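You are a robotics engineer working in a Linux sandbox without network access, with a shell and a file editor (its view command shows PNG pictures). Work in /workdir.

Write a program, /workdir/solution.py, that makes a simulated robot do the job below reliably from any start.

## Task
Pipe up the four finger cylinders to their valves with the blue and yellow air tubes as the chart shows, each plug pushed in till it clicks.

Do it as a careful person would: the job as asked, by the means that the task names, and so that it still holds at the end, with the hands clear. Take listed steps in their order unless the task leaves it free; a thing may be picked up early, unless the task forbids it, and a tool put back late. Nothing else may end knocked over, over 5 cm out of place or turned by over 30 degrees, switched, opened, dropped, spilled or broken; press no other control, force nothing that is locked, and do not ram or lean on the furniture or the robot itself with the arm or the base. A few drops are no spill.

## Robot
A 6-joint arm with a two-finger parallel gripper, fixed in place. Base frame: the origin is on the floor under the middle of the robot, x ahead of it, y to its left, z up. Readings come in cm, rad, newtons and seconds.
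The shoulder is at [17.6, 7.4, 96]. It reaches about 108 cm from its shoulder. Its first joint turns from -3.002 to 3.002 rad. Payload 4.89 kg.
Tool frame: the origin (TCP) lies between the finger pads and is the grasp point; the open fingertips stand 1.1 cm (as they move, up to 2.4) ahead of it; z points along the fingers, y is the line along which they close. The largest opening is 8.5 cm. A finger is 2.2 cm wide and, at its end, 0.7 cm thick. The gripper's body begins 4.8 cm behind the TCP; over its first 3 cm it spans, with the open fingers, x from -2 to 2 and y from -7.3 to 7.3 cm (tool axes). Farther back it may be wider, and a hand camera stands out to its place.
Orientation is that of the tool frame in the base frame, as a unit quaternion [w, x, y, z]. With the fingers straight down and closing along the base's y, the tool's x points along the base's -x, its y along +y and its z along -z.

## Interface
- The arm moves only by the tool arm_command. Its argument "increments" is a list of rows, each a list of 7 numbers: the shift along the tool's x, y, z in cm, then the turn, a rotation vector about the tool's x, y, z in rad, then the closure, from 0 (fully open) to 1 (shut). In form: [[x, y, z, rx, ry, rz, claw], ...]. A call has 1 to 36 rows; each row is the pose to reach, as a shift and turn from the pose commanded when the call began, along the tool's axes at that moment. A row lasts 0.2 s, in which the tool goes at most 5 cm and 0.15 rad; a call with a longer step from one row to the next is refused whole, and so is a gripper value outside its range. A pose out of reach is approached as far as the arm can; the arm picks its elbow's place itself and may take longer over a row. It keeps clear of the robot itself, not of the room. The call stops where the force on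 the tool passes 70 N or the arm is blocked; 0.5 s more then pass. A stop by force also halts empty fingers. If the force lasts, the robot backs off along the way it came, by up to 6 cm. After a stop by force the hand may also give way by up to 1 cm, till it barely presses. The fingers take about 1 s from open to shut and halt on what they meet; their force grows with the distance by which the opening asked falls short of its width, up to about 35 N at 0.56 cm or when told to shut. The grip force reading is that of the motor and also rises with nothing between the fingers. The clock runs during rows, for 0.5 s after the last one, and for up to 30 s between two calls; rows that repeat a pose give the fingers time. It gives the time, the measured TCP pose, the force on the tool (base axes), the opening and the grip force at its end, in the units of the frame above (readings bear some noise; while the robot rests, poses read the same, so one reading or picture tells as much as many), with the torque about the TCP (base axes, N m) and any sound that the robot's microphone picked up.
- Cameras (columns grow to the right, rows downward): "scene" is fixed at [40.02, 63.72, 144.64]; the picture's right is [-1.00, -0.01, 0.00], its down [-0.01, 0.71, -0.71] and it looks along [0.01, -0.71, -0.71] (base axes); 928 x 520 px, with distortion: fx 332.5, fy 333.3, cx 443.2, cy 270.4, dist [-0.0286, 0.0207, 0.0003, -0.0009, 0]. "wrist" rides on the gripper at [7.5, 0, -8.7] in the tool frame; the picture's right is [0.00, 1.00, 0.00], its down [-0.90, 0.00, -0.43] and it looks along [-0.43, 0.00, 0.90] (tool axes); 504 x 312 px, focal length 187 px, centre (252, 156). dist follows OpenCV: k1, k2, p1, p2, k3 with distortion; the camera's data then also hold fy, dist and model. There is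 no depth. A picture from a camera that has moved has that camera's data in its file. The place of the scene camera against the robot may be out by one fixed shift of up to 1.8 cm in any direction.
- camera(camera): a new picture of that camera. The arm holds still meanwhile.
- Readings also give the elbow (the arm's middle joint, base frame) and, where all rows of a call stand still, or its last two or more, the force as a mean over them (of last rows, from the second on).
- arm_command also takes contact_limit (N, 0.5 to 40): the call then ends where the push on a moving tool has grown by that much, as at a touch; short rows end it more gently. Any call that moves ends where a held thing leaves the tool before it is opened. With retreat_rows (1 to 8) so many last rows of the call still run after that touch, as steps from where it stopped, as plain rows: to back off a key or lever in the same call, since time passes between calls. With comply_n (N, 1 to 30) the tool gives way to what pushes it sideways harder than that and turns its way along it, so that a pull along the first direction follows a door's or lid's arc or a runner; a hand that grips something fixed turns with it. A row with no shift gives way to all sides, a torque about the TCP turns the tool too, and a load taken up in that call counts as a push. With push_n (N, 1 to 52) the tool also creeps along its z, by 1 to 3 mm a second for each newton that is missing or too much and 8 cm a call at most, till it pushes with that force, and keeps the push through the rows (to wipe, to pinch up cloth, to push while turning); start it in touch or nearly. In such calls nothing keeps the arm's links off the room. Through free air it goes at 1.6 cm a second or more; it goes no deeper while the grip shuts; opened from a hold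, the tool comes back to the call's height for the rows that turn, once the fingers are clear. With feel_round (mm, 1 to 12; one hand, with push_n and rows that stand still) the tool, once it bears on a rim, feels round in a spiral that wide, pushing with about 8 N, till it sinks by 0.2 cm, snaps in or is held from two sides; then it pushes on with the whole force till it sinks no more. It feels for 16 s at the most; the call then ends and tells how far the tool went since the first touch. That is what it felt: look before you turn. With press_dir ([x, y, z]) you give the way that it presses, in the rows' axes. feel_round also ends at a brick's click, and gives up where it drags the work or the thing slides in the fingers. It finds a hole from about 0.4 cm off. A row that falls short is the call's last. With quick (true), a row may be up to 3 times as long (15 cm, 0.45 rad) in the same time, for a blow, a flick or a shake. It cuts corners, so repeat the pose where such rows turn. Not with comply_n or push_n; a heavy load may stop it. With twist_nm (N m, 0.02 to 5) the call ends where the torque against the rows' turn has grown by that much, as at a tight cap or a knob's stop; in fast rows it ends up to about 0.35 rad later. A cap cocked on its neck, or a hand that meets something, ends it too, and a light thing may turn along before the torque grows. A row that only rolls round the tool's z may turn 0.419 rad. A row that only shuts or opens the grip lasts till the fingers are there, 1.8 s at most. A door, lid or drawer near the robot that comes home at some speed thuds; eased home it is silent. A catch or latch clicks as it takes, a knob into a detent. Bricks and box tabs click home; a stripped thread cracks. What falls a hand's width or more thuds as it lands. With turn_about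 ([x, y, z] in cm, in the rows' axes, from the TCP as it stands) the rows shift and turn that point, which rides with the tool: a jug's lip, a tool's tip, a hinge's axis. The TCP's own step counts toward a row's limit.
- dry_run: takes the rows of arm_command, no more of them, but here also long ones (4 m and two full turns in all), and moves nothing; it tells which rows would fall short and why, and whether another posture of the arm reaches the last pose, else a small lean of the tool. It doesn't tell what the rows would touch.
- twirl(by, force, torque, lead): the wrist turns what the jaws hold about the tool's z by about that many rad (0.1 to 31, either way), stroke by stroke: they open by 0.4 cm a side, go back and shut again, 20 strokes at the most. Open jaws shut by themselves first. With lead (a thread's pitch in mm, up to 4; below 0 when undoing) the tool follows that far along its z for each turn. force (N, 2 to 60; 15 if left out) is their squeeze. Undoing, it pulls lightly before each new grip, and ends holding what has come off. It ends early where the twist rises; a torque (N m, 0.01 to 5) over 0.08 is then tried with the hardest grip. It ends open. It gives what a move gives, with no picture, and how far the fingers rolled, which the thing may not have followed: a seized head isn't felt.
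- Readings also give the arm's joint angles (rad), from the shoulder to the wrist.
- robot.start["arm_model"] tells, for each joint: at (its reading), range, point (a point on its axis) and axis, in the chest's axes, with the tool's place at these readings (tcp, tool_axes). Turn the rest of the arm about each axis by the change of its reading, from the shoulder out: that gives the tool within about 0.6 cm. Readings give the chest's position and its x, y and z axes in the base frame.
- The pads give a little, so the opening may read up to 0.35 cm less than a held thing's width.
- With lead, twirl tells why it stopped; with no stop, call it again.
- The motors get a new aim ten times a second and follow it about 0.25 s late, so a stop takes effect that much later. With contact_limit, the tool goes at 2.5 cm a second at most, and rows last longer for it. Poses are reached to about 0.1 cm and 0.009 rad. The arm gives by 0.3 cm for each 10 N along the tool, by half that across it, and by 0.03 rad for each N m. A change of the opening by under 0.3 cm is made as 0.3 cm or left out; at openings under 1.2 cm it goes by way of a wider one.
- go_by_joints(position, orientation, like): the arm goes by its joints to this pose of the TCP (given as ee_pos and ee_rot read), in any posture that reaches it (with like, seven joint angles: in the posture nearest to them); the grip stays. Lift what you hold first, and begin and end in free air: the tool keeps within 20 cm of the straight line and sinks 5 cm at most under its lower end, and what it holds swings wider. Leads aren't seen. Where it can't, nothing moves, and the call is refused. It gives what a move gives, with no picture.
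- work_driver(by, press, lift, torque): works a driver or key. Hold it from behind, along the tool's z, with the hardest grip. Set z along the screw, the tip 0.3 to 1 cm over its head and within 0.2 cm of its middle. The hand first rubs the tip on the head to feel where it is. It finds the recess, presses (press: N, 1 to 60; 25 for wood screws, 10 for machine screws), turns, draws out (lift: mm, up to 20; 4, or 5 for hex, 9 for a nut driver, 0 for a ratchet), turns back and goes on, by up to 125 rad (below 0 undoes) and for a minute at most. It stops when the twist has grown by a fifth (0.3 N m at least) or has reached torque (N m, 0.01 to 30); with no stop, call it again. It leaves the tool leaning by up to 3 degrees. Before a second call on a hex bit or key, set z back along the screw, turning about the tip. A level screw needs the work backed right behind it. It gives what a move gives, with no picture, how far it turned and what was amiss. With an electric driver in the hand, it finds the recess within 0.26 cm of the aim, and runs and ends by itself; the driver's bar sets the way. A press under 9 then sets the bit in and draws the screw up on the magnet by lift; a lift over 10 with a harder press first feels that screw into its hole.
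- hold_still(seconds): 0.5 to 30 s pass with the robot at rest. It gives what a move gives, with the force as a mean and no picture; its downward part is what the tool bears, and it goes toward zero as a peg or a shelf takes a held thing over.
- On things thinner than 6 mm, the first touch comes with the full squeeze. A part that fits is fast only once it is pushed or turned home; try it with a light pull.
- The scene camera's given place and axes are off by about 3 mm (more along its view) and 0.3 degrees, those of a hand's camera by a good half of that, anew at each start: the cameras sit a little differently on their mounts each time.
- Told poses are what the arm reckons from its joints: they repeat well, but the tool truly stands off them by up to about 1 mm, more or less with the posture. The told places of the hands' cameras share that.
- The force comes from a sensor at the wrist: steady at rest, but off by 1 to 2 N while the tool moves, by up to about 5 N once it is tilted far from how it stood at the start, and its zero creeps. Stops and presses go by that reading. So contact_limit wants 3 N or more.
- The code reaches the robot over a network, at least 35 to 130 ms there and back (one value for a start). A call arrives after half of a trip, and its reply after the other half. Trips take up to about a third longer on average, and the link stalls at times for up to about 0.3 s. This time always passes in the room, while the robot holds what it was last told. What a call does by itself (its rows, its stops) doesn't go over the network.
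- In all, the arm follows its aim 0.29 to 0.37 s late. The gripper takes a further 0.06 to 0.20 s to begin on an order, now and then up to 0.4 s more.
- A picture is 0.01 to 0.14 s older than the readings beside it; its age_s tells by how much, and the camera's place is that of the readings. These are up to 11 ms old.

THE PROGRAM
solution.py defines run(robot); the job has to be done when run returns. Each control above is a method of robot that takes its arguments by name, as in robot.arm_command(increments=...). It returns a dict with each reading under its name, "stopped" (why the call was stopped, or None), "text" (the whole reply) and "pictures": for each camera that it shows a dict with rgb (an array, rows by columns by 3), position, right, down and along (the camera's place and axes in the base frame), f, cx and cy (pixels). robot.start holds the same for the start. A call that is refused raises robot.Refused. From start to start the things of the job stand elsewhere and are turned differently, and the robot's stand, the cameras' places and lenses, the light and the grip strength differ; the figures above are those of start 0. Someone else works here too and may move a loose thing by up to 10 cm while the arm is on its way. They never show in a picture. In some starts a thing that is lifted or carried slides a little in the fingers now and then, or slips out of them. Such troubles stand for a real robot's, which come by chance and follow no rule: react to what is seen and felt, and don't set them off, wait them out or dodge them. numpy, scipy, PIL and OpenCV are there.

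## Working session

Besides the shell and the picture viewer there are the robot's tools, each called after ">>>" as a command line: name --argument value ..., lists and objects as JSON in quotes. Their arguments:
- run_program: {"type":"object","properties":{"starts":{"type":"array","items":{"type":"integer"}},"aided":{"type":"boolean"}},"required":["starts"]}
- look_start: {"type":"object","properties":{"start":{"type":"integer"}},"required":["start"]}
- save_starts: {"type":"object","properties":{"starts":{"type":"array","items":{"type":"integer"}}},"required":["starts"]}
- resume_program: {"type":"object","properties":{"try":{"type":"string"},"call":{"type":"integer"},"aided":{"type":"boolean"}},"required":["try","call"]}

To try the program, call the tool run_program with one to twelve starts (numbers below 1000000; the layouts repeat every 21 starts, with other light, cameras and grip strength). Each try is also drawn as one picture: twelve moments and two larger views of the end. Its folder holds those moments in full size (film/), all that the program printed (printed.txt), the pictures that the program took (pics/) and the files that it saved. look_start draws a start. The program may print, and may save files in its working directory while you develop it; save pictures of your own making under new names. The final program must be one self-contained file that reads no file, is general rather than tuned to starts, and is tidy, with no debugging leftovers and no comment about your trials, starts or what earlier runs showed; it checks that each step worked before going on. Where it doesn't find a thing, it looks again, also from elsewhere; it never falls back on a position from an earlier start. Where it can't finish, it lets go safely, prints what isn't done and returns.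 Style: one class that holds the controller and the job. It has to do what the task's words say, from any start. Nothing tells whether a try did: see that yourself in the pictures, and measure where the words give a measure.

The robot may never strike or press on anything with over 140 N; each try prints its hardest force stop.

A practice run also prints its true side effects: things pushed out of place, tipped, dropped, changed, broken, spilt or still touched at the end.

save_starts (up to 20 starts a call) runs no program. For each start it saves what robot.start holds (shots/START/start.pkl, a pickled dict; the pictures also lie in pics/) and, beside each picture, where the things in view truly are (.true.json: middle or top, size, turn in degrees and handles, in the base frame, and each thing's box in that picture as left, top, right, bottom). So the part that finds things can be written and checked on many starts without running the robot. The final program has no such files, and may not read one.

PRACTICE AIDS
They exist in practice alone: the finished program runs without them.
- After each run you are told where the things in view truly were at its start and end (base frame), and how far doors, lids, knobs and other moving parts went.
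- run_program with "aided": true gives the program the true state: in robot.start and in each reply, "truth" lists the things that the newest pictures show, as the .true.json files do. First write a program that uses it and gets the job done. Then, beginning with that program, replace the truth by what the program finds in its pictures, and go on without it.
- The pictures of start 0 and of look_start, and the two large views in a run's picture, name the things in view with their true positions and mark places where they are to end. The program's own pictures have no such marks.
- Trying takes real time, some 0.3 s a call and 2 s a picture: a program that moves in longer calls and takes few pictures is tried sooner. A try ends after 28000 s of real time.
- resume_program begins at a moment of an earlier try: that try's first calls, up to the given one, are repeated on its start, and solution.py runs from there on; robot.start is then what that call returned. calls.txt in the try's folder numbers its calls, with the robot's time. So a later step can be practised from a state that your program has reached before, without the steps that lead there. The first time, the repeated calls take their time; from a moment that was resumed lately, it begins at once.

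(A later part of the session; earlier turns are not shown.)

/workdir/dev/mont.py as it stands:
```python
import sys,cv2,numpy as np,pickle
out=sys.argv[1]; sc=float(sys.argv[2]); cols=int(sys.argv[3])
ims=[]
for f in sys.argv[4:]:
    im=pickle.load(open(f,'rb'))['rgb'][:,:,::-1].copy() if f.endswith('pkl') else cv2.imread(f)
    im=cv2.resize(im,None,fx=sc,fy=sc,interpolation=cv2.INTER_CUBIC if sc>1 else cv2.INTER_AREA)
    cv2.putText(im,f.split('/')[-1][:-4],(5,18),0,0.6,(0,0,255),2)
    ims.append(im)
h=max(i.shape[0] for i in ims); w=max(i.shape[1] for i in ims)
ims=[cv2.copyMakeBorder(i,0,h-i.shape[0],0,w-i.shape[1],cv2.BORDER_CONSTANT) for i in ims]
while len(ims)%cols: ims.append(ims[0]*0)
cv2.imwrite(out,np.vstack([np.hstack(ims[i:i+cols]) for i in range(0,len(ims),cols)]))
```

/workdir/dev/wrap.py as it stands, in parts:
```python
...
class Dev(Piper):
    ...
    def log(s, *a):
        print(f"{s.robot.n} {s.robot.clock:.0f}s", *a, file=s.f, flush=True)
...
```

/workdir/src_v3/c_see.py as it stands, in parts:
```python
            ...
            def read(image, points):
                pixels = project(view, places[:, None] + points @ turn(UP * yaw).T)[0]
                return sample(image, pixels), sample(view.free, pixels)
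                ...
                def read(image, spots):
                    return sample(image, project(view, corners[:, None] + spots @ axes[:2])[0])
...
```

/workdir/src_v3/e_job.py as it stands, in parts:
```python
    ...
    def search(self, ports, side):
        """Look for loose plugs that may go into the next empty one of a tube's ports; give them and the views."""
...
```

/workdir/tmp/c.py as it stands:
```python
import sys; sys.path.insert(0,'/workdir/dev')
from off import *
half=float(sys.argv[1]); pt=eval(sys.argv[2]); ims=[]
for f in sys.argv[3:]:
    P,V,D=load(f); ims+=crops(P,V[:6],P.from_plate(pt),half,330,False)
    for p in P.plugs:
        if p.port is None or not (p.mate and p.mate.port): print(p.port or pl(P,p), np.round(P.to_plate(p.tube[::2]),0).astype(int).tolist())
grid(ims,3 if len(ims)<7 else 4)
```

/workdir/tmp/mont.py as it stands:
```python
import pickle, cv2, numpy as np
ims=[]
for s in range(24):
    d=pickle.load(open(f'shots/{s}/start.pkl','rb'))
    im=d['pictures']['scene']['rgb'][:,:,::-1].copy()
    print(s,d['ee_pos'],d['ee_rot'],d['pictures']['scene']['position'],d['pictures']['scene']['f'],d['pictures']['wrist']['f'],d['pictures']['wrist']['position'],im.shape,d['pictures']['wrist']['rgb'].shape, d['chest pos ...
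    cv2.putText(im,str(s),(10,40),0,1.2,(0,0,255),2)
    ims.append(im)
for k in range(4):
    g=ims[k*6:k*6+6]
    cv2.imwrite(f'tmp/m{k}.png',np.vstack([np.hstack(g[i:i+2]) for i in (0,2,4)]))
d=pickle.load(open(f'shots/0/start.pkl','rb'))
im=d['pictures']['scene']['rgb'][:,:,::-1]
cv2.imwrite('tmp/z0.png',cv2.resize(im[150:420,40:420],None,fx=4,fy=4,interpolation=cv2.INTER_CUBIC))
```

View /workdir/tmp/a.png

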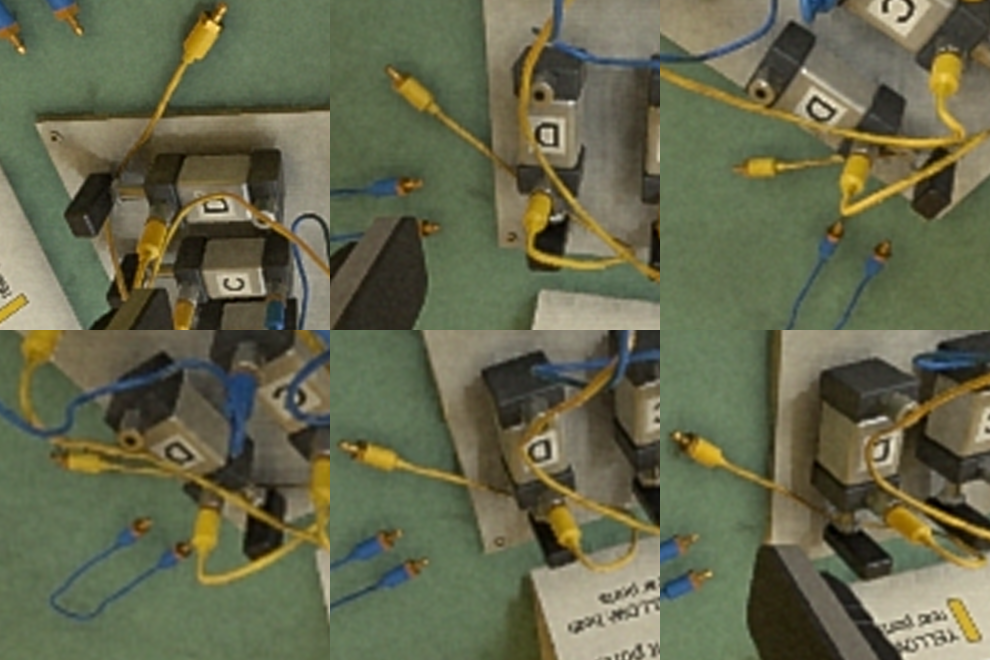

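```bash
cd /workdir; for s in 0 7 3 14 19 20 8 9 4 12 1 16; do echo -n "$s: "; grep -E " enter " runs/013_start$s/log.txt | sed -E "s/.*\('(.)', '(.).*yaw ([0-9]+) (True|False).*/\1\2\3\4/; s/True//; s/False/X/" | tr '\n' ' '; echo; done; grep -h "did not snap" runs/013_start*/log.txt | wc -l; sed -n '/^64[0-9] /,/^69[0-9] /p' runs/013_start20/log.txt | cut -c1-220 | head -40
```

```text
0: 1y15 By255 1b15 Bb240 Ay270 2y330 Ab330 2b315 4y345 Cy75 4b15 Cb255 Dy60 3y0 Db45 3b30 
7: 1y0 By255 1b315 Ay270 2y0 Ab255 
3: 1y0 By255 1b15 Bb240 Ay345 2y0 Ab330 2b330 4y135 Cy90 4b15 Cb105 Dy75 3y0 Db45 3b30 
14: 1y0 By255 1b345 Bb240 Ay255 2y0 2y0 2y0 2y0 
19: 1y0 By240 1b15 Bb255 Ay240 2y0 Ab345 2b330 4y345 Cy105 Cy105 Cy105 Cy105 Cy240 4b15 Cb105 Dy60 Db90 3b30 
20: 1y15 By240 1b0 Bb240 Ay345 2y330 Ab315 2b345 4y15 Cy75 4b30 Cb90 Cb90 Cb90 Cb90 Cb120 Dy75 3y0 3y0 3y0 3y0 3y0 3y0 3y0 3y0 3y0 3y0 3y0 3y0 3y15 3y15 3y15 3y15 Db30 3b30 3y225 
8: 1y0 By240 1b330 Bb240 Ay315 2y345 Ab225 2b330 4y30 Cy105 4b15 Cb105 Dy90 Cy240 3y0 Db45 3b30 
9: 1y0 By240 1b30 Bb240 Bb240 Bb240 Bb240 Bb240 Ay330 2y0 Ab255 2b330 4y15 Cy105 4b15 Cb120 Dy105 3y0 Db45 3b30 
4: 1y0 By240 1b15 Bb240 Ay330 Ay330 2y345 Ab225 2b330 4y15 Cy105 4b15 Cb120 Dy75 Db45 3b30 
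12: 1y315 1b345 Bb240 Ay225 2y0 Ab270 2b330 4y30 Cy105 4b15 Cb105 Dy105 
1: 1y0 By240 1b15 Bb240 Ay225 Ab300 2b330 4y30 Cy225 4b30 Cb105 Dy75 3y0 Db90 Db90 3b30 2y0 
16: 1y0 By240 1b315 Bb255 Ay330 2y0 Ab225 2b15 4y45 Cy90 4b15 Cb105 Dy105 Db180 3b30 
7
641 1648s push False 0:1.04 0:1.12 3:1.27 -7:1.28 3:1.29 7:1.32 -3:1.32 -7:1.33 14:1.37
644 1651s hold 1.4 err[ 0.02 -0.03 -0.38] tilt 0/5
646 1655s enter ('C', 'blue') yaw 90 True 0.40 [-0.02 -0.41]
662 1704s push False 0:0.41 0:0.40 3:0.42 -7:0.43 3:0.41 7:0.41 -3:0.42 -7:0.42 -3:0.41 17:0.43 -3:0.42 -14:0.41 -3:0.42 24:0.43 -28:0.47
665 1707s hold 1.4 err[-0.04 -0.09 -0.43] tilt 0/7
667 1711s enter ('C', 'blue') yaw 90 True 0.47 [-0.04  0.38]
683 1760s push False 0:0.47 0:0.47 3:0.46 -7:0.48 3:0.46 7:0.46 -3:0.46 -7:0.49 -3:0.47 17:0.46 -3:0.48 -14:0.51 -3:0.48 24:0.45 -28:0.53
685 1763s lay_down
688 1792s laid x[ -5. -28.   1.]y-60p-0
690 1798s rise
```

```bash
cd /workdir; for s in 20 9 19 14; do echo == $s; grep -E -B2 -A0 "push False" runs/013_start$s/log.txt | grep -v '^--' | sed -E 's/(push False( [-0-9]+:[0-9.]+){5}).*( [-0-9]+:[0-9.]+)$/\1 ..\3/' | cut -c1-150; done | head -90
```

```text
== 20
609 1577s hold 1.4 err[-0.04 -0.05 -0.05] tilt 0/1
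614 1590s enter ('C', 'blue') yaw 90 True 0.72 f:0.72 [0.12 0.05]
624 1614s push False 0:0.80 0:0.80 3:1.02 -7:1.05 3:1.06 .. 14:1.29
627 1617s hold 1.4 err[ 0.01 -0.03 -0.32] tilt 0/3
631 1623s enter ('C', 'blue') yaw 90 True 0.48 [ 0.08 -0.05]
641 1648s push False 0:1.04 0:1.12 3:1.27 -7:1.28 3:1.29 .. 14:1.37
644 1651s hold 1.4 err[ 0.02 -0.03 -0.38] tilt 0/5
646 1655s enter ('C', 'blue') yaw 90 True 0.40 [-0.02 -0.41]
662 1704s push False 0:0.41 0:0.40 3:0.42 -7:0.43 3:0.41 .. -28:0.47
665 1707s hold 1.4 err[-0.04 -0.09 -0.43] tilt 0/7
667 1711s enter ('C', 'blue') yaw 90 True 0.47 [-0.04  0.38]
683 1760s push False 0:0.47 0:0.47 3:0.46 -7:0.48 3:0.46 .. -28:0.53
873 2313s hold 1.4 
875 2317s enter ('3', 'yellow') yaw 0 True 0.50 [0.01 0.04]
885 2340s push False 0:0.89 0:0.90 3:0.98 -7:1.03 3:1.12 .. -3:1.37
888 2343s hold 1.4 
892 2350s enter ('3', 'yellow') yaw 0 True 0.71 [0.06 0.02]
901 2370s push False 0:1.20 0:1.31 3:1.36 -7:1.40 3:1.42 .. -7:1.59
904 2373s hold 1.4 
906 2378s enter ('3', 'yellow') yaw 0 True 0.63 [-0.38 -0.09]
922 2426s push False 0:0.64 0:0.64 3:0.65 -7:0.64 3:0.64 .. -28:1.46
925 2430s hold 1.4 
927 2434s enter ('3', 'yellow') yaw 0 True 0.91 [0.36 0.  ]
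937 2457s push False 0:1.47 0:1.46 3:1.47 -7:1.46 3:1.47 .. -3:1.65
1006 2655s hold 1.51 
1009 2660s enter ('3', 'yellow') yaw 0 True 0.48 [0.   0.04]
1018 2680s push False 0:0.94 0:0.99 3:1.17 -7:1.33 3:1.47 .. -7:1.64
1021 2684s hold 1.4 
1023 2688s enter ('3', 'yellow') yaw 0 True 0.87 [0.02 0.01]
1030 2703s push False 0:1.45 0:1.56 3:1.57 -7:1.63 3:1.65 .. 7:1.73
1033 2706s hold 1.4 
1035 2711s enter ('3', 'yellow') yaw 0 True 0.66 [-0.36  0.02]
1051 2759s push False 0:0.67 0:0.67 3:0.65 -7:0.64 3:0.65 .. -28:0.81
1054 2763s hold 1.4 
1057 2768s enter ('3', 'yellow') yaw 0 True 0.83 [0.4  0.01]
1073 2817s push False 0:0.82 0:0.82 3:0.84 -7:0.83 3:0.83 .. -28:1.33
1110 2945s hold 1.51 
1112 2949s enter ('3', 'yellow') yaw 0 True 0.46 [0.03 0.03]
1119 2964s push False 0:0.77 0:0.95 3:1.08 -7:1.24 3:1.37 .. 7:1.73
1122 2967s hold 1.51 
1124 2971s enter ('3', 'yellow') yaw 0 True 0.93 [ 0.02 -0.03]
1128 2978s push False 0:1.42 0:1.49 3:1.67
1131 2982s hold 1.44 
1133 2986s enter ('3', 'yellow') yaw 0 True 0.74 [-0.41 -0.03]
1149 3034s push False 0:0.74 0:0.74 3:0.74 -7:0.73 3:0.76 .. -28:0.88
1152 3038s hold 1.4 
1154 3042s enter ('3', 'yellow') yaw 0 True 0.94 [ 0.35 -0.  ]
1170 3091s push False 0:0.95 0:0.95 3:0.96 -7:0.96 3:0.93 .. -28:1.70
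1227 3274s hold 1.4 
1232 3289s enter ('3', 'yellow') yaw 15 True 0.96 f:0.96 [ 0.07 -0.  ]
1242 3312s push False 0:1.18 0:1.20 3:1.26 -7:1.26 3:1.29 .. -3:1.36
1245 3315s hold 1.4 
1247 3320s enter ('3', 'yellow') yaw 15 True 0.71 [0.07 0.03]
1257 3342s push False 0:1.20 0:1.33 3:1.41 -7:1.39 3:1.42 .. -3:1.47
1260 3346s hold 1.4 
1264 3352s enter ('3', 'yellow') yaw 15 True 0.50 [-0.35 -0.08]
1280 3401s push False 0:0.51 0:0.50 3:0.53 -7:0.51 3:0.53 .. -28:0.81
1283 3404s hold 1.4 
1285 3408s enter ('3', 'yellow') yaw 15 True 0.85 [0.36 0.08]
1301 3457s push False 0:0.85 0:0.85 3:0.87 -7:0.87 3:0.87 .. -28:1.78
== 9
154 394s hold 1.51 err[ 0.14  0.32 -0.09] tilt 0/11
157 415s enter ('B', 'blue') yaw 240 True 0.69 f:0.69 [-0.15 -0.37]
173 463s push False 0:0.77 0:0.78 3:0.87 -7:0.88 3:0.94 .. -28:1.17
176 467s hold 1.4 err[ 0.1   0.31 -0.71] tilt 0/35
178 471s enter ('B', 'blue') yaw 240 True 0.97 [ 0.01 -0.05]
183 481s push False 0:1.01 0:1.07 3:1.43 -7:1.75
186 484s hold 1.4 err[ 0.08  0.25 -0.91] tilt 0/54
189 490s enter ('B', 'blue') yaw 240 True 0.89 [0.19 0.31]
191 492s push False 0:1.97
194 496s hold 1.4 err[ 0.13  0.29 -0.91] tilt 0/54
196 500s enter ('B', 'blue') yaw 240 True 0.93 [-0.19 -0.32]
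208 530s push False 0:1.42 0:1.42 3:1.46 -7:1.38 3:1.43 .. 7:1.57
== 19
396 1019s hold 1.4 
399 1030s enter ('C', 'yellow') yaw 105 True 0.75 f:0.75 [ 0.45 -0.49]
415 1076s push False 0:0.76 0:0.76 3:0.73 -7:0.78 3:0.77 .. -28:0.94
418 1079s hold 1.4 
420 1083s enter ('C', 'yellow') yaw 105 True 0.65 [ 0.08 -0.15]
436 1131s push False 0:0.90 0:0.92 3:0.94 -7:0.96 3:0.94 .. -28:0.98
439 1134s hold 1.4 
443 1140s enter ('C', 'yellow') yaw 105 True 0.91 [ 0.11 -0.43]
459 1187s push False 0:1.05 0:1.05 3:1.04 -7:1.03 3:1.03 .. -28:1.06
462 1191s hold 1.4 
464 1195s enter ('C', 'yellow') yaw 105 True 0.47 [-0.1   0.34]
480 1242s push False 0:1.03 0:1.04 3:1.03 -7:1.04 3:1.04 .. -28:1.05
== 14
252 654s enter ('2', 'yellow') yaw 0 True 0.36 f:0.36 [-0.14  0.14]
261 673s   ! None stopped in row 6: the force on the tool passed its limit at  F [-0.9  4.2  5.2] [-10.4   2.9   9.4]
```

```bash
cd /workdir; sed -n '605,634p' runs/013_start20/calls.txt | cut -c1-250; sed -n '/^59[0-9] /,/^62[0-9] /p' runs/013_start20/log.txt | cut -c1-220 | head; grep -h "snap" runs/013_start20/log.txt | grep '!' | cut -c1-100 | head -20; python3 dev/mont.py tmp/a.png 1.0 3 runs/013_start20/v_0605.png runs/013_start20/v_0609.png runs/013_start20/v_0627.png runs/013_start19/v_0396.png runs/013_start19/v_0418.png runs/013_start9/v_0154.png
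```

```text
605 1560.0 s arm_command
606 1561.3 s arm_command
607 1561.3 s camera
608 1577.0 s arm_command
609 1577.1 s camera
610 1578.6 s arm_command
611 1579.6 s arm_command
612 1580.5 s arm_command
613 1582.3 s arm_command
614 1589.6 s arm_command
615 1590.8 s arm_command
616 1592.5 s arm_command
617 1594.2 s arm_command
618 1596.5 s arm_command
619 1599.5 s arm_command
620 1601.8 s arm_command
621 1604.7 s arm_command
622 1607.1 s arm_command
623 1610.0 s arm_command
624 1614.1 s arm_command
625 1616.0 s arm_command
626 1617.4 s arm_command
627 1617.4 s camera
628 1619.0 s arm_command
629 1619.9 s arm_command
630 1620.8 s arm_command
631 1623.1 s arm_command
632 1624.3 s arm_command
633 1626.0 s arm_command
634 1627.7 s arm_command
592 1520s stock 6 4s 4b>13m42 11:y[-10.2 -22.1   0.7]y91p-0f0.78>12m41 12:y[-14.3 -22.2   0.7]y88p-0f0.81>11m41 13:b[ -4.4 -31.7   0.7]y-105p-0f0.89>4bm42 14:b[  7.3 -24.7   0.7]y76p0f0.87>15m53 15:b[ 11.4 -25.8   0.7]y7
599 1542s refit b[ -4.5 -31.7   0.6]y-105p-3 0.87 0.88 n2 err[-0.21 -0.11 -0.1 ] tilt 87/90
599 1542s pick b[ -4.5 -31.7   0.7]y-105p-0 slant 52 cost 2.13 z [-0.15 -0.6  -0.79] held [0.25 0.   2.78]
602 1555s refit b[ -4.5 -31.7   0.6]y-105p-3 0.87 0.88 n3 err[-0.21 -0.11 -0.11] tilt 87/90
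607 1561s hold 1.4 err[-0.12 -0.05 -0.04] tilt 90/88
609 1577s hold 1.4 err[-0.04 -0.05 -0.05] tilt 0/1
614 1590s enter ('C', 'blue') yaw 90 True 0.72 f:0.72 [0.12 0.05]
624 1614s push False 0:0.80 0:0.80 3:1.02 -7:1.05 3:1.06 7:1.14 -3:1.16 -7:1.14 14:1.29
46 107s   ! snap None F [-3.4  3.  15.5] [-9.3  9.1 10.1]
85 201s   ! snap None F [ 2.8 -1.4  9.5] [8.9 5.9 9.8]
124 301s   ! snap None F [-1.7  3.7  9.7] [-13.5   9.6  10.1]
161 390s   ! snap None F [ 0.8 -1.  18.7] [1.7 5.8 9.6]
199 474s   ! snap None F [-2.4  0.7 10.1] [ 6.2 13.1  9.7]
262 648s   ! snap None F [-2.   2.  15.5] [-9.3  4.1 10. ]
384 927s   ! snap None F [-0.5  0.6  8.9] [-0.5 13.9  9.7]
426 1054s   ! snap None F [-3.5  2.7 18.5] [-13.1   3.6  10.2]
466 1168s   ! snap None F [-2.7  3.2 11.5] [ -9.3 -10.1  10.1]
508 1290s   ! snap None F [-2.8  2.9 17.6] [ 7.5 -6.1  9.4]
552 1424s   ! snap None F [ 0.5  1.5 16.5] [-13.6 -10.8   9.7]
763 2014s   ! snap None F [ 3.6  2.  18.7] [ 1.6 -5.7  9.6]
804 2123s   ! snap None F [ 1.1 -0.2 12. ] [  7.5 -14.5   9.7]
1403 3754s   ! snap None F [ 1.1  3.1 10.8] [ -1.  -13.6   9.6]
1441 3843s   ! snap None F [-0.5  5.4 17.3] [-13.4  -4.2   9.9]
1675 4470s   ! snap None F [-3.   0.8 19. ] [-6.2 -1.9 10. ][ WARN:0@0.008] global loadsave.cpp:275 findDecoder imread_('runs/013_start20/v_0605.png'): can't open/read file: check file path/integrity
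Traceback (most recent call last):
  File "/workdir/dev/mont.py", line 6, in <module>
    im=cv2.resize(im,None,fx=sc,fy=sc,interpolation=cv2.INTER_CUBIC if sc>1 else cv2.INTER_AREA)
cv2.error: OpenCV(4.12.0) /io/opencv/modules/imgproc/src/resize.cpp:4208: error: (-215:Assertion failed) !ssize.empty() in function 'resize'
```

```bash
cd /workdir; python3 dev/mont.py tmp/a.png 1.0 3 runs/013_start20/v_0607.png runs/013_start20/v_0609.png runs/013_start20/v_0627.png runs/013_start19/v_0396.png runs/013_start19/v_0418.png runs/013_start9/v_0154.png && echo ok;  sed -n '/^38[0-9] /,/^399 /p' runs/013_start19/log.txt | cut -c1-220 | head; sed -n '/^14[0-9] /,/^157 /p' runs/013_start9/log.txt | cut -c1-220 | head; grep -h -c "hold 1.5" runs/013_start*/log.txt | tr '\n' ' '
```

```text
ok
380 971s stock 6 7s 4y>11m43 9:y[  4.6 -22.4   0.7]y94p0f0.73>10m29 10:y[  0.5 -21.9   0.7]y94p0f0.72>9m29 11:y[ -9.7 -29.1   1.6]y-159p-41f0.83>4ym43 12:b[ -8.9 -22.9   0.7]y84p-0f0.86>13m43 13:b[ -4.7 -23.4   0.7]y83p-
386 991s refit y[ -9.7 -29.    1.4]y-161p-43 0.84 0.83 n2 
386 991s pick y[ -9.7 -29.    1.5]y-161p-43 slant 34 cost 0.49 z [-0.21 -0.08 -0.98] held [0.08 0.   2.43]
389 995s refit y[ -9.7 -29.    1.4]y-161p-43 0.84 0.85 n3 
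394 1001s hold 1.44 
396 1019s hold 1.4 
399 1030s enter ('C', 'yellow') yaw 105 True 0.75 f:0.75 [ 0.45 -0.49]
142 341s refit b[-16.5  18.1   1.8]y64p-88 0.88 0.88 n2 err[-0.15  0.01 -0.06] tilt 2/0
142 341s pick b[-16.5  18.1   1.9]y64p-88 slant 40 cost 0.24 z [-0.24 -0.57 -0.79] held [0.22 0.   2.47]
147 369s refit b[-16.5  18.1   1.8]y77p-89 0.88 0.89 n3 err[-0.14  0.01 -0.08] tilt 1/0
152 375s hold 1.51 err[ 0.1   0.36 -0.07] tilt 1/12
154 394s hold 1.51 err[ 0.14  0.32 -0.09] tilt 0/11
157 415s enter ('B', 'blue') yaw 240 True 0.69 f:0.69 [-0.15 -0.37]
1 2 0 0 3 5 8 0 1 0 3 4 
```

View /workdir/tmp/a.png

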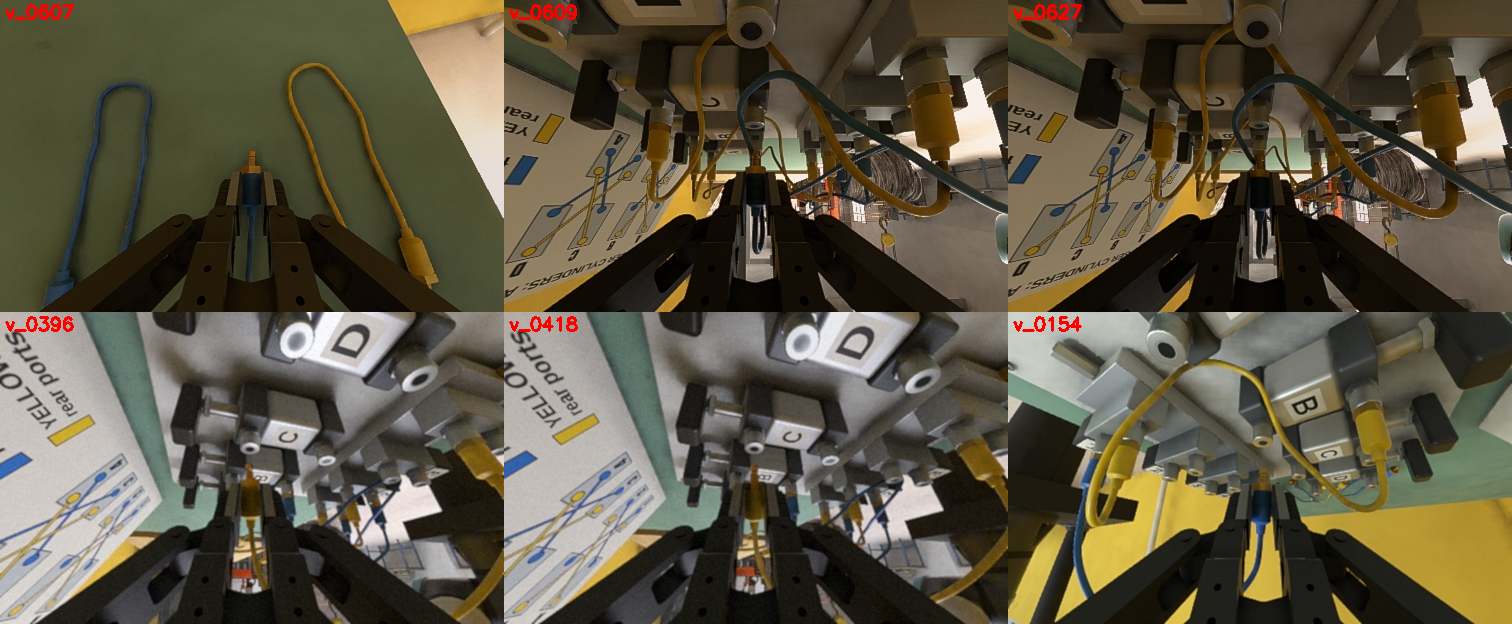

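```bash
cd /workdir; export OMP_NUM_THREADS=1; ls runs/013_start7/d_0[14]*stock* | tr '\n' ' '; python3 tmp/c.py 15 "(0,18,3)" runs/013_start7/d_0144_stock.pkl runs/013_start12/d_0059_stock.pkl
```

```text
runs/013_start7/d_0102_stock.pkl runs/013_start7/d_0144_stock.pkl runs/013_start7/d_0158_stock.pkl runs/013_start7/d_0174_stock.pkl runs/013_start7/d_0188_stock.pkl runs/013_start7/d_0401_stock.pkl runs/013_start7/d_0407_stock.pkl runs/013_start7/d_0413_stock.pkl runs/013_start7/d_0434_stock.pkl runs/013_start7/d_0453_stock.pkl runs/013_start7/d_0459_stock.pkl runs/013_start7/d_0478_stock.pkl runs/013_start7/d_0484_stock.pkl runs/013_start7/d_0490_stock.pkl ('1', 'blue') [[-12, 10, 10], [-12, 9, 12], [-11, 10, 13], [-10, 11, 13], [-10, 12, 11], [-10, 13, 10], [-10, 13, 8], [-11, 14, 7], [-12, 14, 6], [-12, 15, 4], [-13, 16, 3], [-13, 17, 2]]
b[-13.2  24.    0.7]y-74p-0 [[-14, 26, 1], [-14, 27, 1], [-15, 29, 1], [-15, 30, 0], [-15, 32, 0], [-16, 34, 0], [-16, 35, 0], [-16, 37, 0], [-17, 38, 0], [-18, 39, 0], [-19, 41, 0], [-20, 41, 0]]
y[ 6.9 28.   0.7]y-109p-0 [[8, 30, 1], [8, 31, 1], [9, 33, 1], [9, 34, 0], [10, 36, 0], [10, 37, 0], [11, 39, 0], [12, 40, 0], [12, 42, 0], [13, 43, 0], [14, 44, 0], [15, 44, 0]]
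b[ 6.  18.3  0.7]y2p0 [[4, 18, 1], [2, 18, 1], [1, 18, 1], [-1, 18, 0], [-2, 18, 1], [-4, 18, 1], [-5, 18, 1], [-7, 18, 1], [-9, 18, 1], [-10, 18, 1], [-12, 17, 1]]
b[-17.2  22.8   0.7]y-73p-0 [[-18, 25, 1], [-18, 26, 1], [-19, 28, 1], [-19, 29, 0], [-20, 31, 0], [-20, 32, 0], [-21, 34, 0], [-21, 35, 0], [-22, 37, 0], [-22, 38, 0], [-22, 40, 0]]
y[10.7 26.4  0.7]y-110p-0 [[11, 28, 1], [12, 30, 1], [13, 31, 1], [13, 33, 0], [14, 34, 0], [15, 35, 0], [15, 37, 0], [16, 38, 0], [16, 40, 0], [17, 41, 0], [17, 43, 0]]
b[ 15.3 -24.4   0.9]y65p-15 [[14, -26, 1], [14, -28, 1], [14, -29, 1], [14, -31, 0], [14, -32, 0], [14, -34, 0], [13, -35, 0], [13, -37, 0], [12, -38, 0], [12, -40, 1], [11, -41, 1], [10, -42, 0]]
b[ 11.3 -23.7   0.8]y68p-16 [[11, -25, 1], [10, -27, 1], [10, -28, 1], [10, -30, 0], [9, -32, 0], [9, -33, 0], [9, -35, 0], [8, -36, 0], [8, -38, 0], [8, -39, 0], [8, -41, 0]]
('1', 'yellow') [[-8, 10, 10], [-8, 10, 12], [-7, 10, 13], [-6, 11, 13], [-5, 12, 12], [-4, 13, 11], [-3, 13, 10], [-3, 13, 8], [-4, 14, 7], [-5, 14, 5], [-5, 14, 4], [-5, 14, 2]]
y[13.8 19.5  0.7]y16p-0 [[12, 19, 1], [10, 19, 1], [9, 18, 1], [8, 17, 1], [6, 17, 1], [4, 16, 1], [3, 16, 1], [1, 16, 1], [0, 15, 1], [-2, 15, 1], [-3, 15, 1]]
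b[ 4.  28.3  0.7]y-91p-0 [[4, 30, 1], [4, 32, 1], [4, 33, 1], [4, 35, 1], [4, 37, 0], [4, 38, 0], [5, 40, 0], [5, 41, 0], [5, 43, 0], [4, 45, 0], [3, 46, 0], [2, 47, 0]]
y[-8.2 30.2  0.7]y-103p0 [[-8, 32, 1], [-7, 34, 1], [-7, 35, 1], [-7, 37, 0], [-7, 38, 0], [-6, 40, 0], [-6, 41, 0], [-5, 43, 0], [-5, 45, 0], [-5, 46, 0], [-4, 47, 0], [-2, 47, 0]]
b[-0.1 28.4  0.7]y-91p-0 [[0, 30, 1], [0, 32, 1], [0, 34, 1], [0, 35, 0], [0, 37, 0], [0, 38, 0], [0, 40, 0], [0, 41, 0], [0, 43, 0], [0, 44, 0], [1, 46, 0]]
y[-4.1 29.3  0.7]y-103p0 [[-4, 31, 1], [-3, 33, 1], [-3, 34, 1], [-2, 36, 0], [-2, 37, 0], [-2, 39, 0], [-1, 40, 0], [-1, 42, 0], [-1, 44, 0], [0, 45, 0], [-1, 47, 0]]
b[-14.4  29.2   0.7]y-67p-0 [[-15, 31, 1], [-16, 32, 1], [-16, 34, 1], [-17, 35, 1], [-18, 37, 0], [-18, 38, 0], [-18, 40, 0], [-19, 41, 0], [-20, 43, 0], [-21, 44, 0], [-22, 45, 0], [-24, 45, 0]]
b[-18.2  27.6   0.7]y-67p-0 [[-19, 29, 1], [-20, 31, 1], [-20, 32, 1], [-21, 34, 1], [-21, 35, 0], [-22, 37, 0], [-23, 38, 0], [-24, 39, 0], [-24, 41, 0], [-25, 42, 0], [-24, 44, -1]]
```

View /workdir/tmp/a.png

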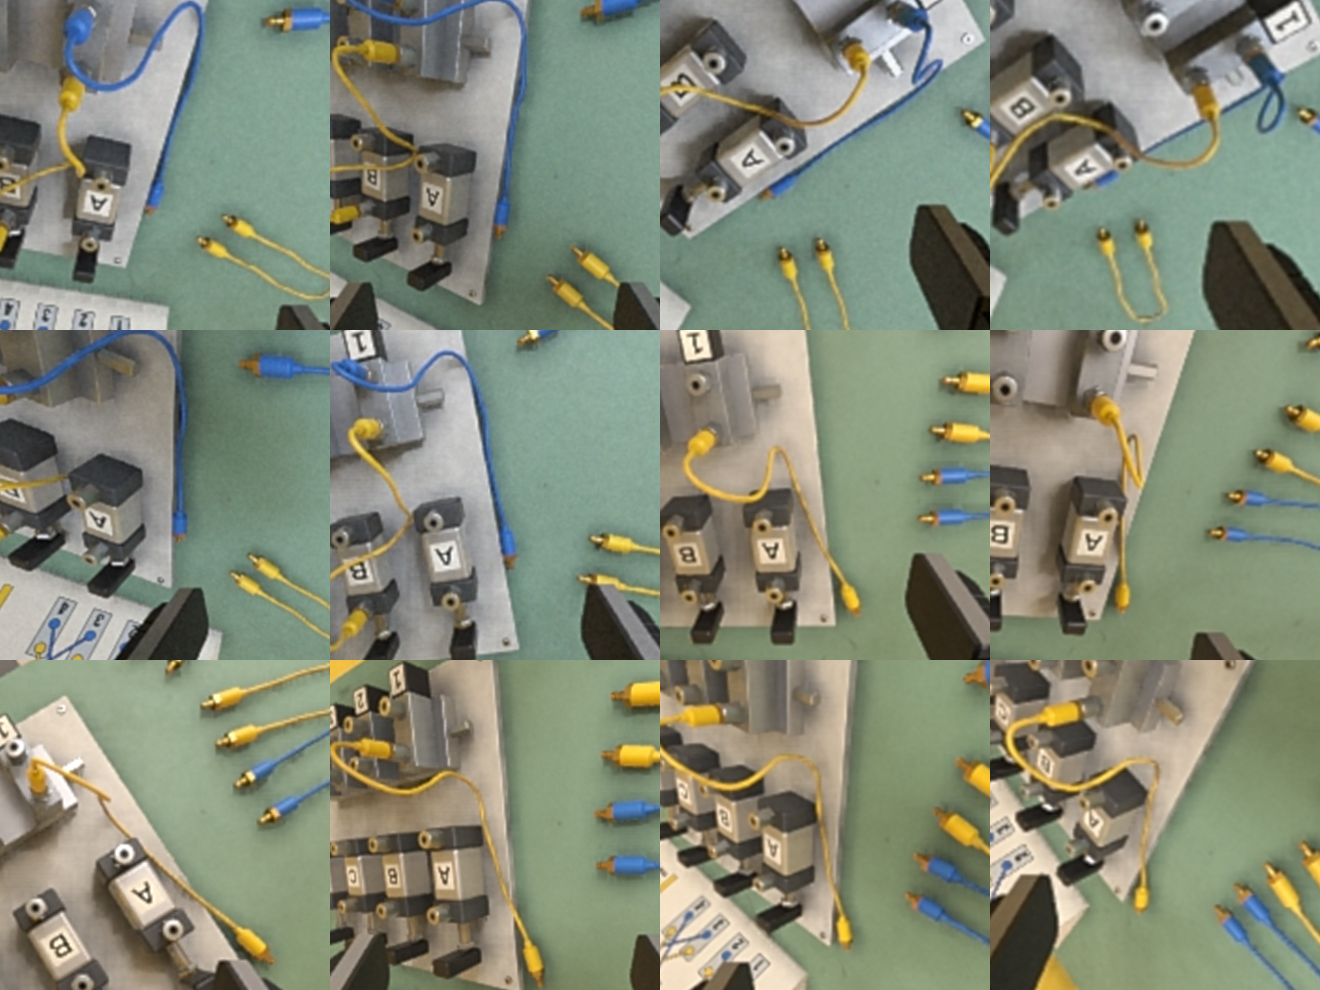

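```bash
cd /workdir; cat > dev/seconds.py <<'EOF'
import re,glob,sys
rows=[]
for f in sorted(glob.glob(f'/workdir/runs/{sys.argv[1]}_start*/log.txt')):
    L=open(f).read().split('\n'); s=f.split('start')[1].split('/')[0]
    filled=[];hoist=None;wait=None
    for i,l in enumerate(L):
        if ' pick ' in l: hoist=None
        m=re.search(r'hoisted (\[.*?\])',l)
        if m: hoist=m.group(1)
        m=re.search(r"enter \('(.)', '(.).*yaw (\d+)",l)
        if m: port,yaw=m.group(1)+m.group(2),m.group(3)
        if 'push True' in l:
            part={'1':'B','B':'1','2':'A','A':'2','3':'D','D':'3','4':'C','C':'4'}[port[0]]+port[1]
            if part not in filled:
                st=next((x for x in L[i:] if ' stock ' in x and re.search(r':\S+\[[^\]]*\]\S*>'+port,x)),'')
                m=re.search(r':.(\[[^\]]*\])(y\S*?)f\S*>'+port,st)
                nxt=next((x for x in L[i:] if re.search(' (pick|fetch|draw_out|SETBACK) ',x)),'   ')
                rows.append((port,s,yaw,re.sub(r'\s+',' ',hoist or '-'),m and re.sub(r'\s+',' ',m.group(1)+' '+m.group(2)),nxt.split(' ')[2], re.search(r'cost \S+',nxt).group(0) if 'cost' in nxt else ''))
            filled.append(port)
for r in sorted(rows,key=lambda r:(r[0],r[3]=='-')): print(*r)
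EOF
python3 dev/seconds.py 013
```

```text
1b 12 345 [-12. 27. 0.7] [-6.3 26.7 0.7] y13p-0 pick cost 0.45
1b 14 345 [-4. 27. 0.7] [-3.5 31.7 1.4] y16p-38 pick cost 0.34
1b 20 0 [-12. 27. 0.7] [-9.7 28.3 0.7] y122p-0 pick cost 0.16
1b 0 15 - [-13.3 27.4 0.7] y82p-0 pick cost 1.24
1b 1 15 - [-10.9 23.1 0.6] y119p-0 pick cost 0.98
1b 16 315 - [ 4.9 22.2 0.7] y23p-0 pick cost 1.46
1b 19 15 - [-11.8 22.8 0.9] y130p-21 pick cost 1.97
1b 3 15 - [-9.3 24.9 0.7] y46p-0 pick cost 0.95
1b 4 15 - [-12.8 28.2 0.6] y72p-0 pick cost 0.96
1b 7 315 - [ 6. 18.3 0.7] y2p0 fetch 
1b 8 330 - [ 4.2 28. 0.7] y43p-0 pick cost 0.24
1b 9 30 - [-16.5 18. 1.9] y129p-88 pick cost 0.24
1y 0 15 [-10. 33. 0.7] [-10.4 32. 0.7] y125p-0 pick cost 0.50
1y 14 0 [-6. 31. 0.7] [-5.4 30.2 0.6] y118p-0 pick cost 1.31
1y 16 0 [-8. 27. 0.7] [-8. 31.2 0.7] y101p0 pick cost 0.25
1y 20 15 [-10. 27. 0.7] [-9.4 29.7 0.7] y133p0 pick cost 0.10
1y 3 0 [-8. 29. 0.7] [-8.6 34. 0.7] y119p-0 SETBACK 
1y 4 0 [-8. 31. 0.7] [-6. 33.5 1.7] y-25p-55 pick cost 0.00
1y 7 0 [-8. 31. 0.7] [-6. 34.2 0.7] y99p0 pick cost 1.31
1y 8 0 [-8. 27. 0.7] [-6.5 28.5 0.7] y123p-0 pick cost 0.19
1y 9 0 [-6. 31. 0.7] [-7.7 33.8 0.7] y97p-0 pick cost 0.10
1y 1 0 - [-4.2 18.7 1.2] y127p-35 pick cost 0.19
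1y 12 315 - [13.8 19.5 0.7] y16p-0 fetch 
1y 19 0 - [-2.9 20.2 1.1] y116p-27 pick cost 0.70
4b 1 30 [ 6. -27. 0.7] [ 6.1 -29.9 0.6] y-48p-0 fetch 
4b 12 15 [ -4. -27. 0.7] [ -5.4 -31.3 0.7] y-80p-0 pick cost 1.96
4b 16 15 [ -6. -27. 0.7] [ -7. -31.2 0.7] y-81p-0 pick cost 1.63
4b 20 30 [ 4. -27. 0.7] [ 5.3 -28.5 0.7] y-41p0 fetch 
4b 0 15 - [ -5.2 -19.9 1.1] y-103p-28 pick cost 2.66
4b 19 15 - [ -3.2 -19.1 1.2] y-97p-31 pick cost 1.49
4b 3 15 - [ -3.7 -20.5 0.9] y-91p-21 pick cost 1.52
4b 4 15 - [ -3.7 -24.5 0.8] y-96p-15 pick cost 0.84
4b 8 15 - [ -4.9 -19.8 1. ] y-99p-24 pick cost 2.69
4b 9 15 - [ -5.4 -18.6 1.4] y-113p-38 pick cost 1.01
4y 1 30 [ 2. -27. 0.7] [ -1.6 -29.5 1. ] y-28p-21 pick cost 0.45
4y 12 30 [ 2. -27. 0.7] [ 1.7 -30.6 0.7] y-73p-0 pick cost 1.29
4y 19 345 [-12. -27. 0.7] [ -9.7 -29.1 1.6] y-159p-41 pick cost 0.49
4y 20 15 [ 0. -27. 0.7] [ -0.5 -29.9 0.7] y-71p0 pick cost 2.16
4y 4 15 [ -0. -29. 0.7] [ -0. -28. 0.6] y-80p-0 pick cost 0.59
4y 9 15 [ -0. -27. 0.7] [ -2.4 -30.6 0.7] y-73p-0 pick cost 0.86
4y 0 345 - [-10. -21.4 0.8] y-133p-16 pick cost 1.99
4y 16 45 - [ 5.9 -20.9 0.7] y-8p0 pick cost 1.92
4y 3 135 - [-12. -19.5 0.8] y-129p-13 pick cost 1.61
4y 8 30 - [ 4.1 -18.1 1.5] y-77p-45 pick cost 0.73
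Ab 0 330 - [ 3.5 26.8 1. ] y87p-21 pick cost 0.05
Ab 1 300 - [ 7.7 27.4 0.6] y114p-0 pick cost 0.20
Ab 12 270 - [ 4.8 22.5 1. ] y107p-25 pick cost 0.20
Ab 16 225 - [-6.3 20.7 0.7] y157p-0 pick cost 1.49
Ab 19 345 - [ 5.5 20.3 1.3] y109p-36 pick cost 0.48
Ab 20 315 - [12.1 21.5 1. ] y38p-22 pick cost 0.29
Ab 3 330 - [ 4.6 17.4 1.9] y97p-50 pick cost 0.10
Ab 4 225 - [ 0.8 23.2 1. ] y125p-24 pick cost 0.31
Ab 7 255 - [-4.2 19. 0.9] y158p-17 fetch 
Ab 8 225 - [-9.5 18.9 1. ] y152p-22 pick cost 0.19
Ab 9 255 - [ 4.6 20.8 1.1] y116p-27 pick cost 0.20
Ay 0 270 [-8. 27. 0.7] [-2.3 28.5 0.8] y139p-18 pick cost 0.04
Ay 1 225 [-10. 27. 0.7] [-3.3 30.3 1.4] y130p-6 pick cost 1.06
Ay 12 225 [-6. 27. 0.7] [ 3. 23.5 0.7] y139p-0 pick cost 0.64
Ay 14 255 [-6. 27. 0.7] [-3.9 13.4 3.1] y-54p40 pick cost 2.39
Ay 16 330 - [17.7 21.7 0.9] y90p-21 pick cost 1.60
Ay 19 240 - [ 9.3 23.2 0.7] y120p-0 pick cost 2.74
Ay 20 345 - [14.1 24.9 0.8] y97p-13 fetch 
Ay 3 345 - [13.2 23.8 0.9] y83p-20 pick cost 1.09
Ay 4 330 - [16.1 18.5 1.2] y86p-26 pick cost 0.49
Ay 7 270 - [ 5.1 24.7 0.7] y134p-0 pick cost 3.28
Ay 8 315 - [16.3 18.7 1.1] y79p-28 pick cost 0.38
Ay 9 330 - [16.3 20.3 1. ] y87p-16 pick cost 1.84
Db 20 30 [ 6. -31. 0.7] [ 2.8 -31. 0.9] y-113p-19 pick cost 0.33
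Db 0 45 - [ 11.1 -21.2 1.4] y-78p-42 draw_out 
Db 1 90 - [ -6. -25.6 0.6] y-156p-0 pick cost 0.90
Db 16 180 - [-11.1 -33.9 0.7] y-120p-0 pick cost 0.20
Db 19 90 - [ 7.5 -19.4 1.2] y-81p-33 pick cost 0.15
Db 3 45 - [ 14.9 -22.8 0.7] y0p0 pick cost 0.19
Db 4 45 - [ 20. -26. 0.6] y-41p0 fetch 
Db 8 45 - [ 8.1 -19.4 1.1] y-101p-28 pick cost 0.35
Db 9 45 - [ 13.7 -24.4 0.7] y-13p0 pick cost 0.46
Dy 0 60 [ -6. -27. 0.7] [ 1. -25.3 0.7] y-156p-0 fetch 
Dy 1 75 [ 8. -27. 0.7] [ 8.3 -26.3 0.6] y-113p-0 pick cost 1.44
Dy 12 105 [ -6. -27. 0.7] [ 3.5 -23.4 0.7] y-137p-0 pick cost 1.08
Dy 16 105 [ -6. -27. 0.7] [ 3.6 -23.4 0.7] y-131p-0 fetch 
Dy 19 60 [ -6. -27. 0.7] [ 1.7 -25.9 0.7] y-125p-0 pick cost 2.01
Dy 4 75 [ -6. -27. 0.7] [ 2.2 -25.1 0.6] y-123p-0 pick cost 2.49
Dy 8 90 [ -6. -27. 0.7] [ 3.1 -24.1 0.7] y-136p-0 fetch 
Dy 9 105 [ -6. -27. 0.7] [ 3.4 -23.7 0.7] y-137p-0 pick cost 1.08
Dy 20 75 - [ 0. -20.3 0.7] y-161p-0 fetch 
Dy 3 75 - [ 3.3 -23.8 0.7] y-145p-0 pick cost 1.88
```

```bash
cd /workdir; sed -n '/^20[0-9] /,/^41[0-9] /p' runs/013_start14/log.txt | cut -c1-200 | head -60; ls runs/013_start14/v_0{22,23,24,25,26,27,28,29,30,31,32,33,34}*.png | tr '\n' ' '
```

```text
204 485s hold 1.39 
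204 485s hoist
208 532s hoisted [-6.  27.   0.7] 1.39
210 541s hold 1.39 
214 547s enter ('A', 'yellow') yaw 255 True 0.50 [-0.03  0.03]
216 550s   ! snap None F [ 0.7 -0.1 12.3] [ 8.5 14.6  9.8]
216 550s push True 0:1.19
219 557s rise
220 563s SEARCH (('A', 'yellow'), ('2', 'yellow')) filled 5
232 581s stock 6 5s Ay>9m27 5:b[-12.6  29.4   0.6]y-101p-0f0.87>8m44 6:y[12.6 26.8  0.6]y-33p0f0.78>7m54 7:y[11.7 25.3  0.6]y-25p0f0.77>6m54 8:b[-16.7  30.2   0.6]y-102p-0f0.88>5m44 9:y[-3.9 13.4  3.1
237 605s refit y[-3.9 13.4  3.2]y-53p40 0.85 0.87 n2 
237 605s pick y[-3.9 13.4  3.2]y-53p40 slant 70 cost 2.39 z [ 0.54 -0.69 -0.49] held [0.9  0.   2.12]
239 610s refit y[-3.9 13.4  3.2]y-53p41 0.85 0.86 n3 
241 614s   ! None stopped in row 6: the force on the tool changed by as much a F [ 0.4  0.3 -0.7] [-5.4 15.4  3.5]
245 617s hold 1.39 
248 641s hold 1.39 
252 654s enter ('2', 'yellow') yaw 0 True 0.36 f:0.36 [-0.14  0.14]
261 673s   ! None stopped in row 6: the force on the tool passed its limit at  F [-0.9  4.2  5.2] [-10.4   2.9   9.4]
264 679s push False 0:0.95 0:1.12 3:1.20 -7:1.29 3:1.32 3:1.37 -7:1.28 -3:1.07 0:1.34 -3:1.33 -3:1.47
267 683s hold 1.39 
271 689s enter ('2', 'yellow') yaw 0 True 1.00 [-0.02  0.08]
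285 726s push False 0:1.24 0:1.28 3:1.26 -7:1.25 3:1.28 7:1.27 -3:1.22 -7:1.21 -3:1.21 17:1.22 -17:1.22 -3:1.19 -3:1.16
288 729s hold 1.39 
292 736s enter ('2', 'yellow') yaw 0 True 0.65 [-0.49 -0.01]
306 772s push False 0:0.78 0:0.81 3:0.86 -7:0.91 3:0.93 7:0.95 -3:0.96 -7:0.97 -3:0.99 17:1.01 -17:0.99 -3:1.00 -3:1.01
309 776s hold 1.39 
312 782s enter ('2', 'yellow') yaw 0 True 0.78 [0.44 0.05]
323 809s push False 0:0.94 0:0.96 3:0.93 -7:0.95 3:0.95 7:0.97 -3:0.99 -7:1.01 -3:1.01 17:1.71
325 812s lay_down
327 840s   ! None stopped in row 10: the force on the tool changed by as much  F [10.1 12.8  7.8] [-6.9 27.   6.3]
330 848s rise
331 852s SETBACK (('A', 'yellow'), ('2', 'yellow')) the hand met something on its way
331 852s SEARCH (('A', 'yellow'), ('2', 'yellow')) filled 5
342 870s   ! pop None F [-0.3  2.2 -0.6] [ 4.6  1.8 29.7]
344 872s stock 6 4s Ay>-m0 5:b[-12.6  29.4   0.6]y-100p-0f0.86>6m46 6:b[-16.7  30.2   0.6]y-101p-0f0.85>5m46 7:y[  0.2 -22.3   6.5]y103p-4f0.75>8m2 8:y[ -0.6 -27.1   1.1]y100p-9f0.64>7m2
350 904s stock 9 5s Ay>-m0 5:b[-12.6  29.4   0.6]y-100p-0f0.86>6m46 6:b[-16.7  30.2   0.6]y-101p-0f0.85>5m46 7:b[ -4.7 -27.4   0.6]y78p-0f0.88>8m35 8:b[ -8.8 -26.7   0.6]y80p-0f0.89>7m35 9:y[  3.7 -26
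357 965s stock 12 7s Ay>-m0 5:b[-12.6  29.4   0.6]y-100p-0f0.87>6m52 6:b[-16.7  30.2   0.6]y-101p-0f0.87>5m52 7:b[ -4.7 -27.4   0.6]y78p-0f0.88>8m35 8:b[ -8.8 -26.7   0.6]y80p-0f0.89>7m35 9:y[  3.7 -2
367 1039s stock 17 11s 1b>-m0 Bb>-m0 Ay>-m0 5:b[ -8.8 -26.7   0.6]y80p-0f0.89>6m55 6:b[ -4.7 -27.4   0.6]y80p-0f0.88>5m55 7:y[ -0.4 -27.5   0.6]y102p-0f0.82>9m39 8:b[-12.6  29.4   0.6]y-100p-0f0.87>10
367 1039s draw_out {'blue': 0, 'yellow': 70}
369 1057s rise
369 1057s SETBACK (('A', 'yellow'), ('2', 'yellow')) neither its plug nor its tube can be gripped
388 1091s check_ports 5 4 [('A', 'yellow')] 9
388 1091s SEARCH (('A', 'yellow'), ('2', 'yellow')) filled 4
400 1107s stock 6 4s 4:b[-12.6  29.4   0.6]y-98p-0f0.84>5m54 5:b[-16.7  30.2   0.6]y-102p-0f0.87>4m54
405 1124s   ! thud None F [-1.   1.6  1.8] [ -7.7 -37.   19.5]
406 1124s stock 9 6s 4:b[-12.6  29.4   0.6]y-98p-0f0.84>5m54 5:b[-16.7  30.2   0.6]y-102p-0f0.87>4m54 6:y[ -0.3 -27.6   0.6]y102p0f0.81>7m55 7:y[  3.7 -26.6   0.6]y102p-0f0.80>6m55 8:b[ -4.7 -27.4   0
414 1149s stock 12 7s 4:b[-12.6  29.4   0.6]y-99p-0f0.86>5m58 5:b[-16.7  30.2   0.6]y-99p0f0.88>4m58 6:y[ -0.3 -27.6   0.6]y102p0f0.81>7m53 7:y[  3.7 -26.6   0.6]y102p-0f0.80>6m53 8:b[ -4.7 -27.4   0.
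runs/013_start14/v_0222.png runs/013_start14/v_0224.png runs/013_start14/v_0226.png runs/013_start14/v_0228.png runs/013_start14/v_0230.png runs/013_start14/v_0232.png runs/013_start14/v_0235.png runs/013_start14/v_0237.png runs/013_start14/v_0239.png runs/013_start14/v_0245.png runs/013_start14/v_0248.png runs/013_start14/v_0267.png runs/013_start14/v_0288.png runs/013_start14/v_0309.png runs/013_start14/v_0333.png runs/013_start14/v_0335.png runs/013_start14/v_0337.png runs/013_start14/v_0339.png runs/013_start14/v_0341.png runs/013_start14/v_0344.png runs/013_start14/v_0346.png runs/013_start14/v_0348.png ls: cannot access 'runs/013_start14/v_025*.png': No such file or directory
ls: cannot access 'runs/013_start14/v_027*.png': No such file or directory
ls: cannot access 'runs/013_start14/v_029*.png': No such file or directory
ls: cannot access 'runs/013_start14/v_031*.png': No such file or directory
ls: cannot access 'runs/013_start14/v_032*.png': No such file or directory
```

```bash
cd /workdir; ls runs/013_start14/v_0{36,39,42,43,65,66,76}*.png | tr '\n' ' '; python3 dev/mont.py tmp/a.png 0.9 3 runs/013_start14/v_0{235,245,248,267,333,341,344,400,406}.png && echo ok
```

```text
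runs/013_start14/v_0361.png runs/013_start14/v_0363.png runs/013_start14/v_0365.png runs/013_start14/v_0367.png runs/013_start14/v_0390.png runs/013_start14/v_0392.png runs/013_start14/v_0394.png runs/013_start14/v_0396.png runs/013_start14/v_0398.png runs/013_start14/v_0420.png runs/013_start14/v_0422.png runs/013_start14/v_0425.png runs/013_start14/v_0427.png runs/013_start14/v_0429.png runs/013_start14/v_0431.png runs/013_start14/v_0433.png runs/013_start14/v_0436.png runs/013_start14/v_0438.png runs/013_start14/v_0650.png runs/013_start14/v_0652.png runs/013_start14/v_0654.png runs/013_start14/v_0656.png runs/013_start14/v_0658.png runs/013_start14/v_0660.png runs/013_start14/v_0662.png runs/013_start14/v_0664.png runs/013_start14/v_0666.png runs/013_start14/v_0761.png runs/013_start14/v_0763.png runs/013_start14/v_0766.png ok
```

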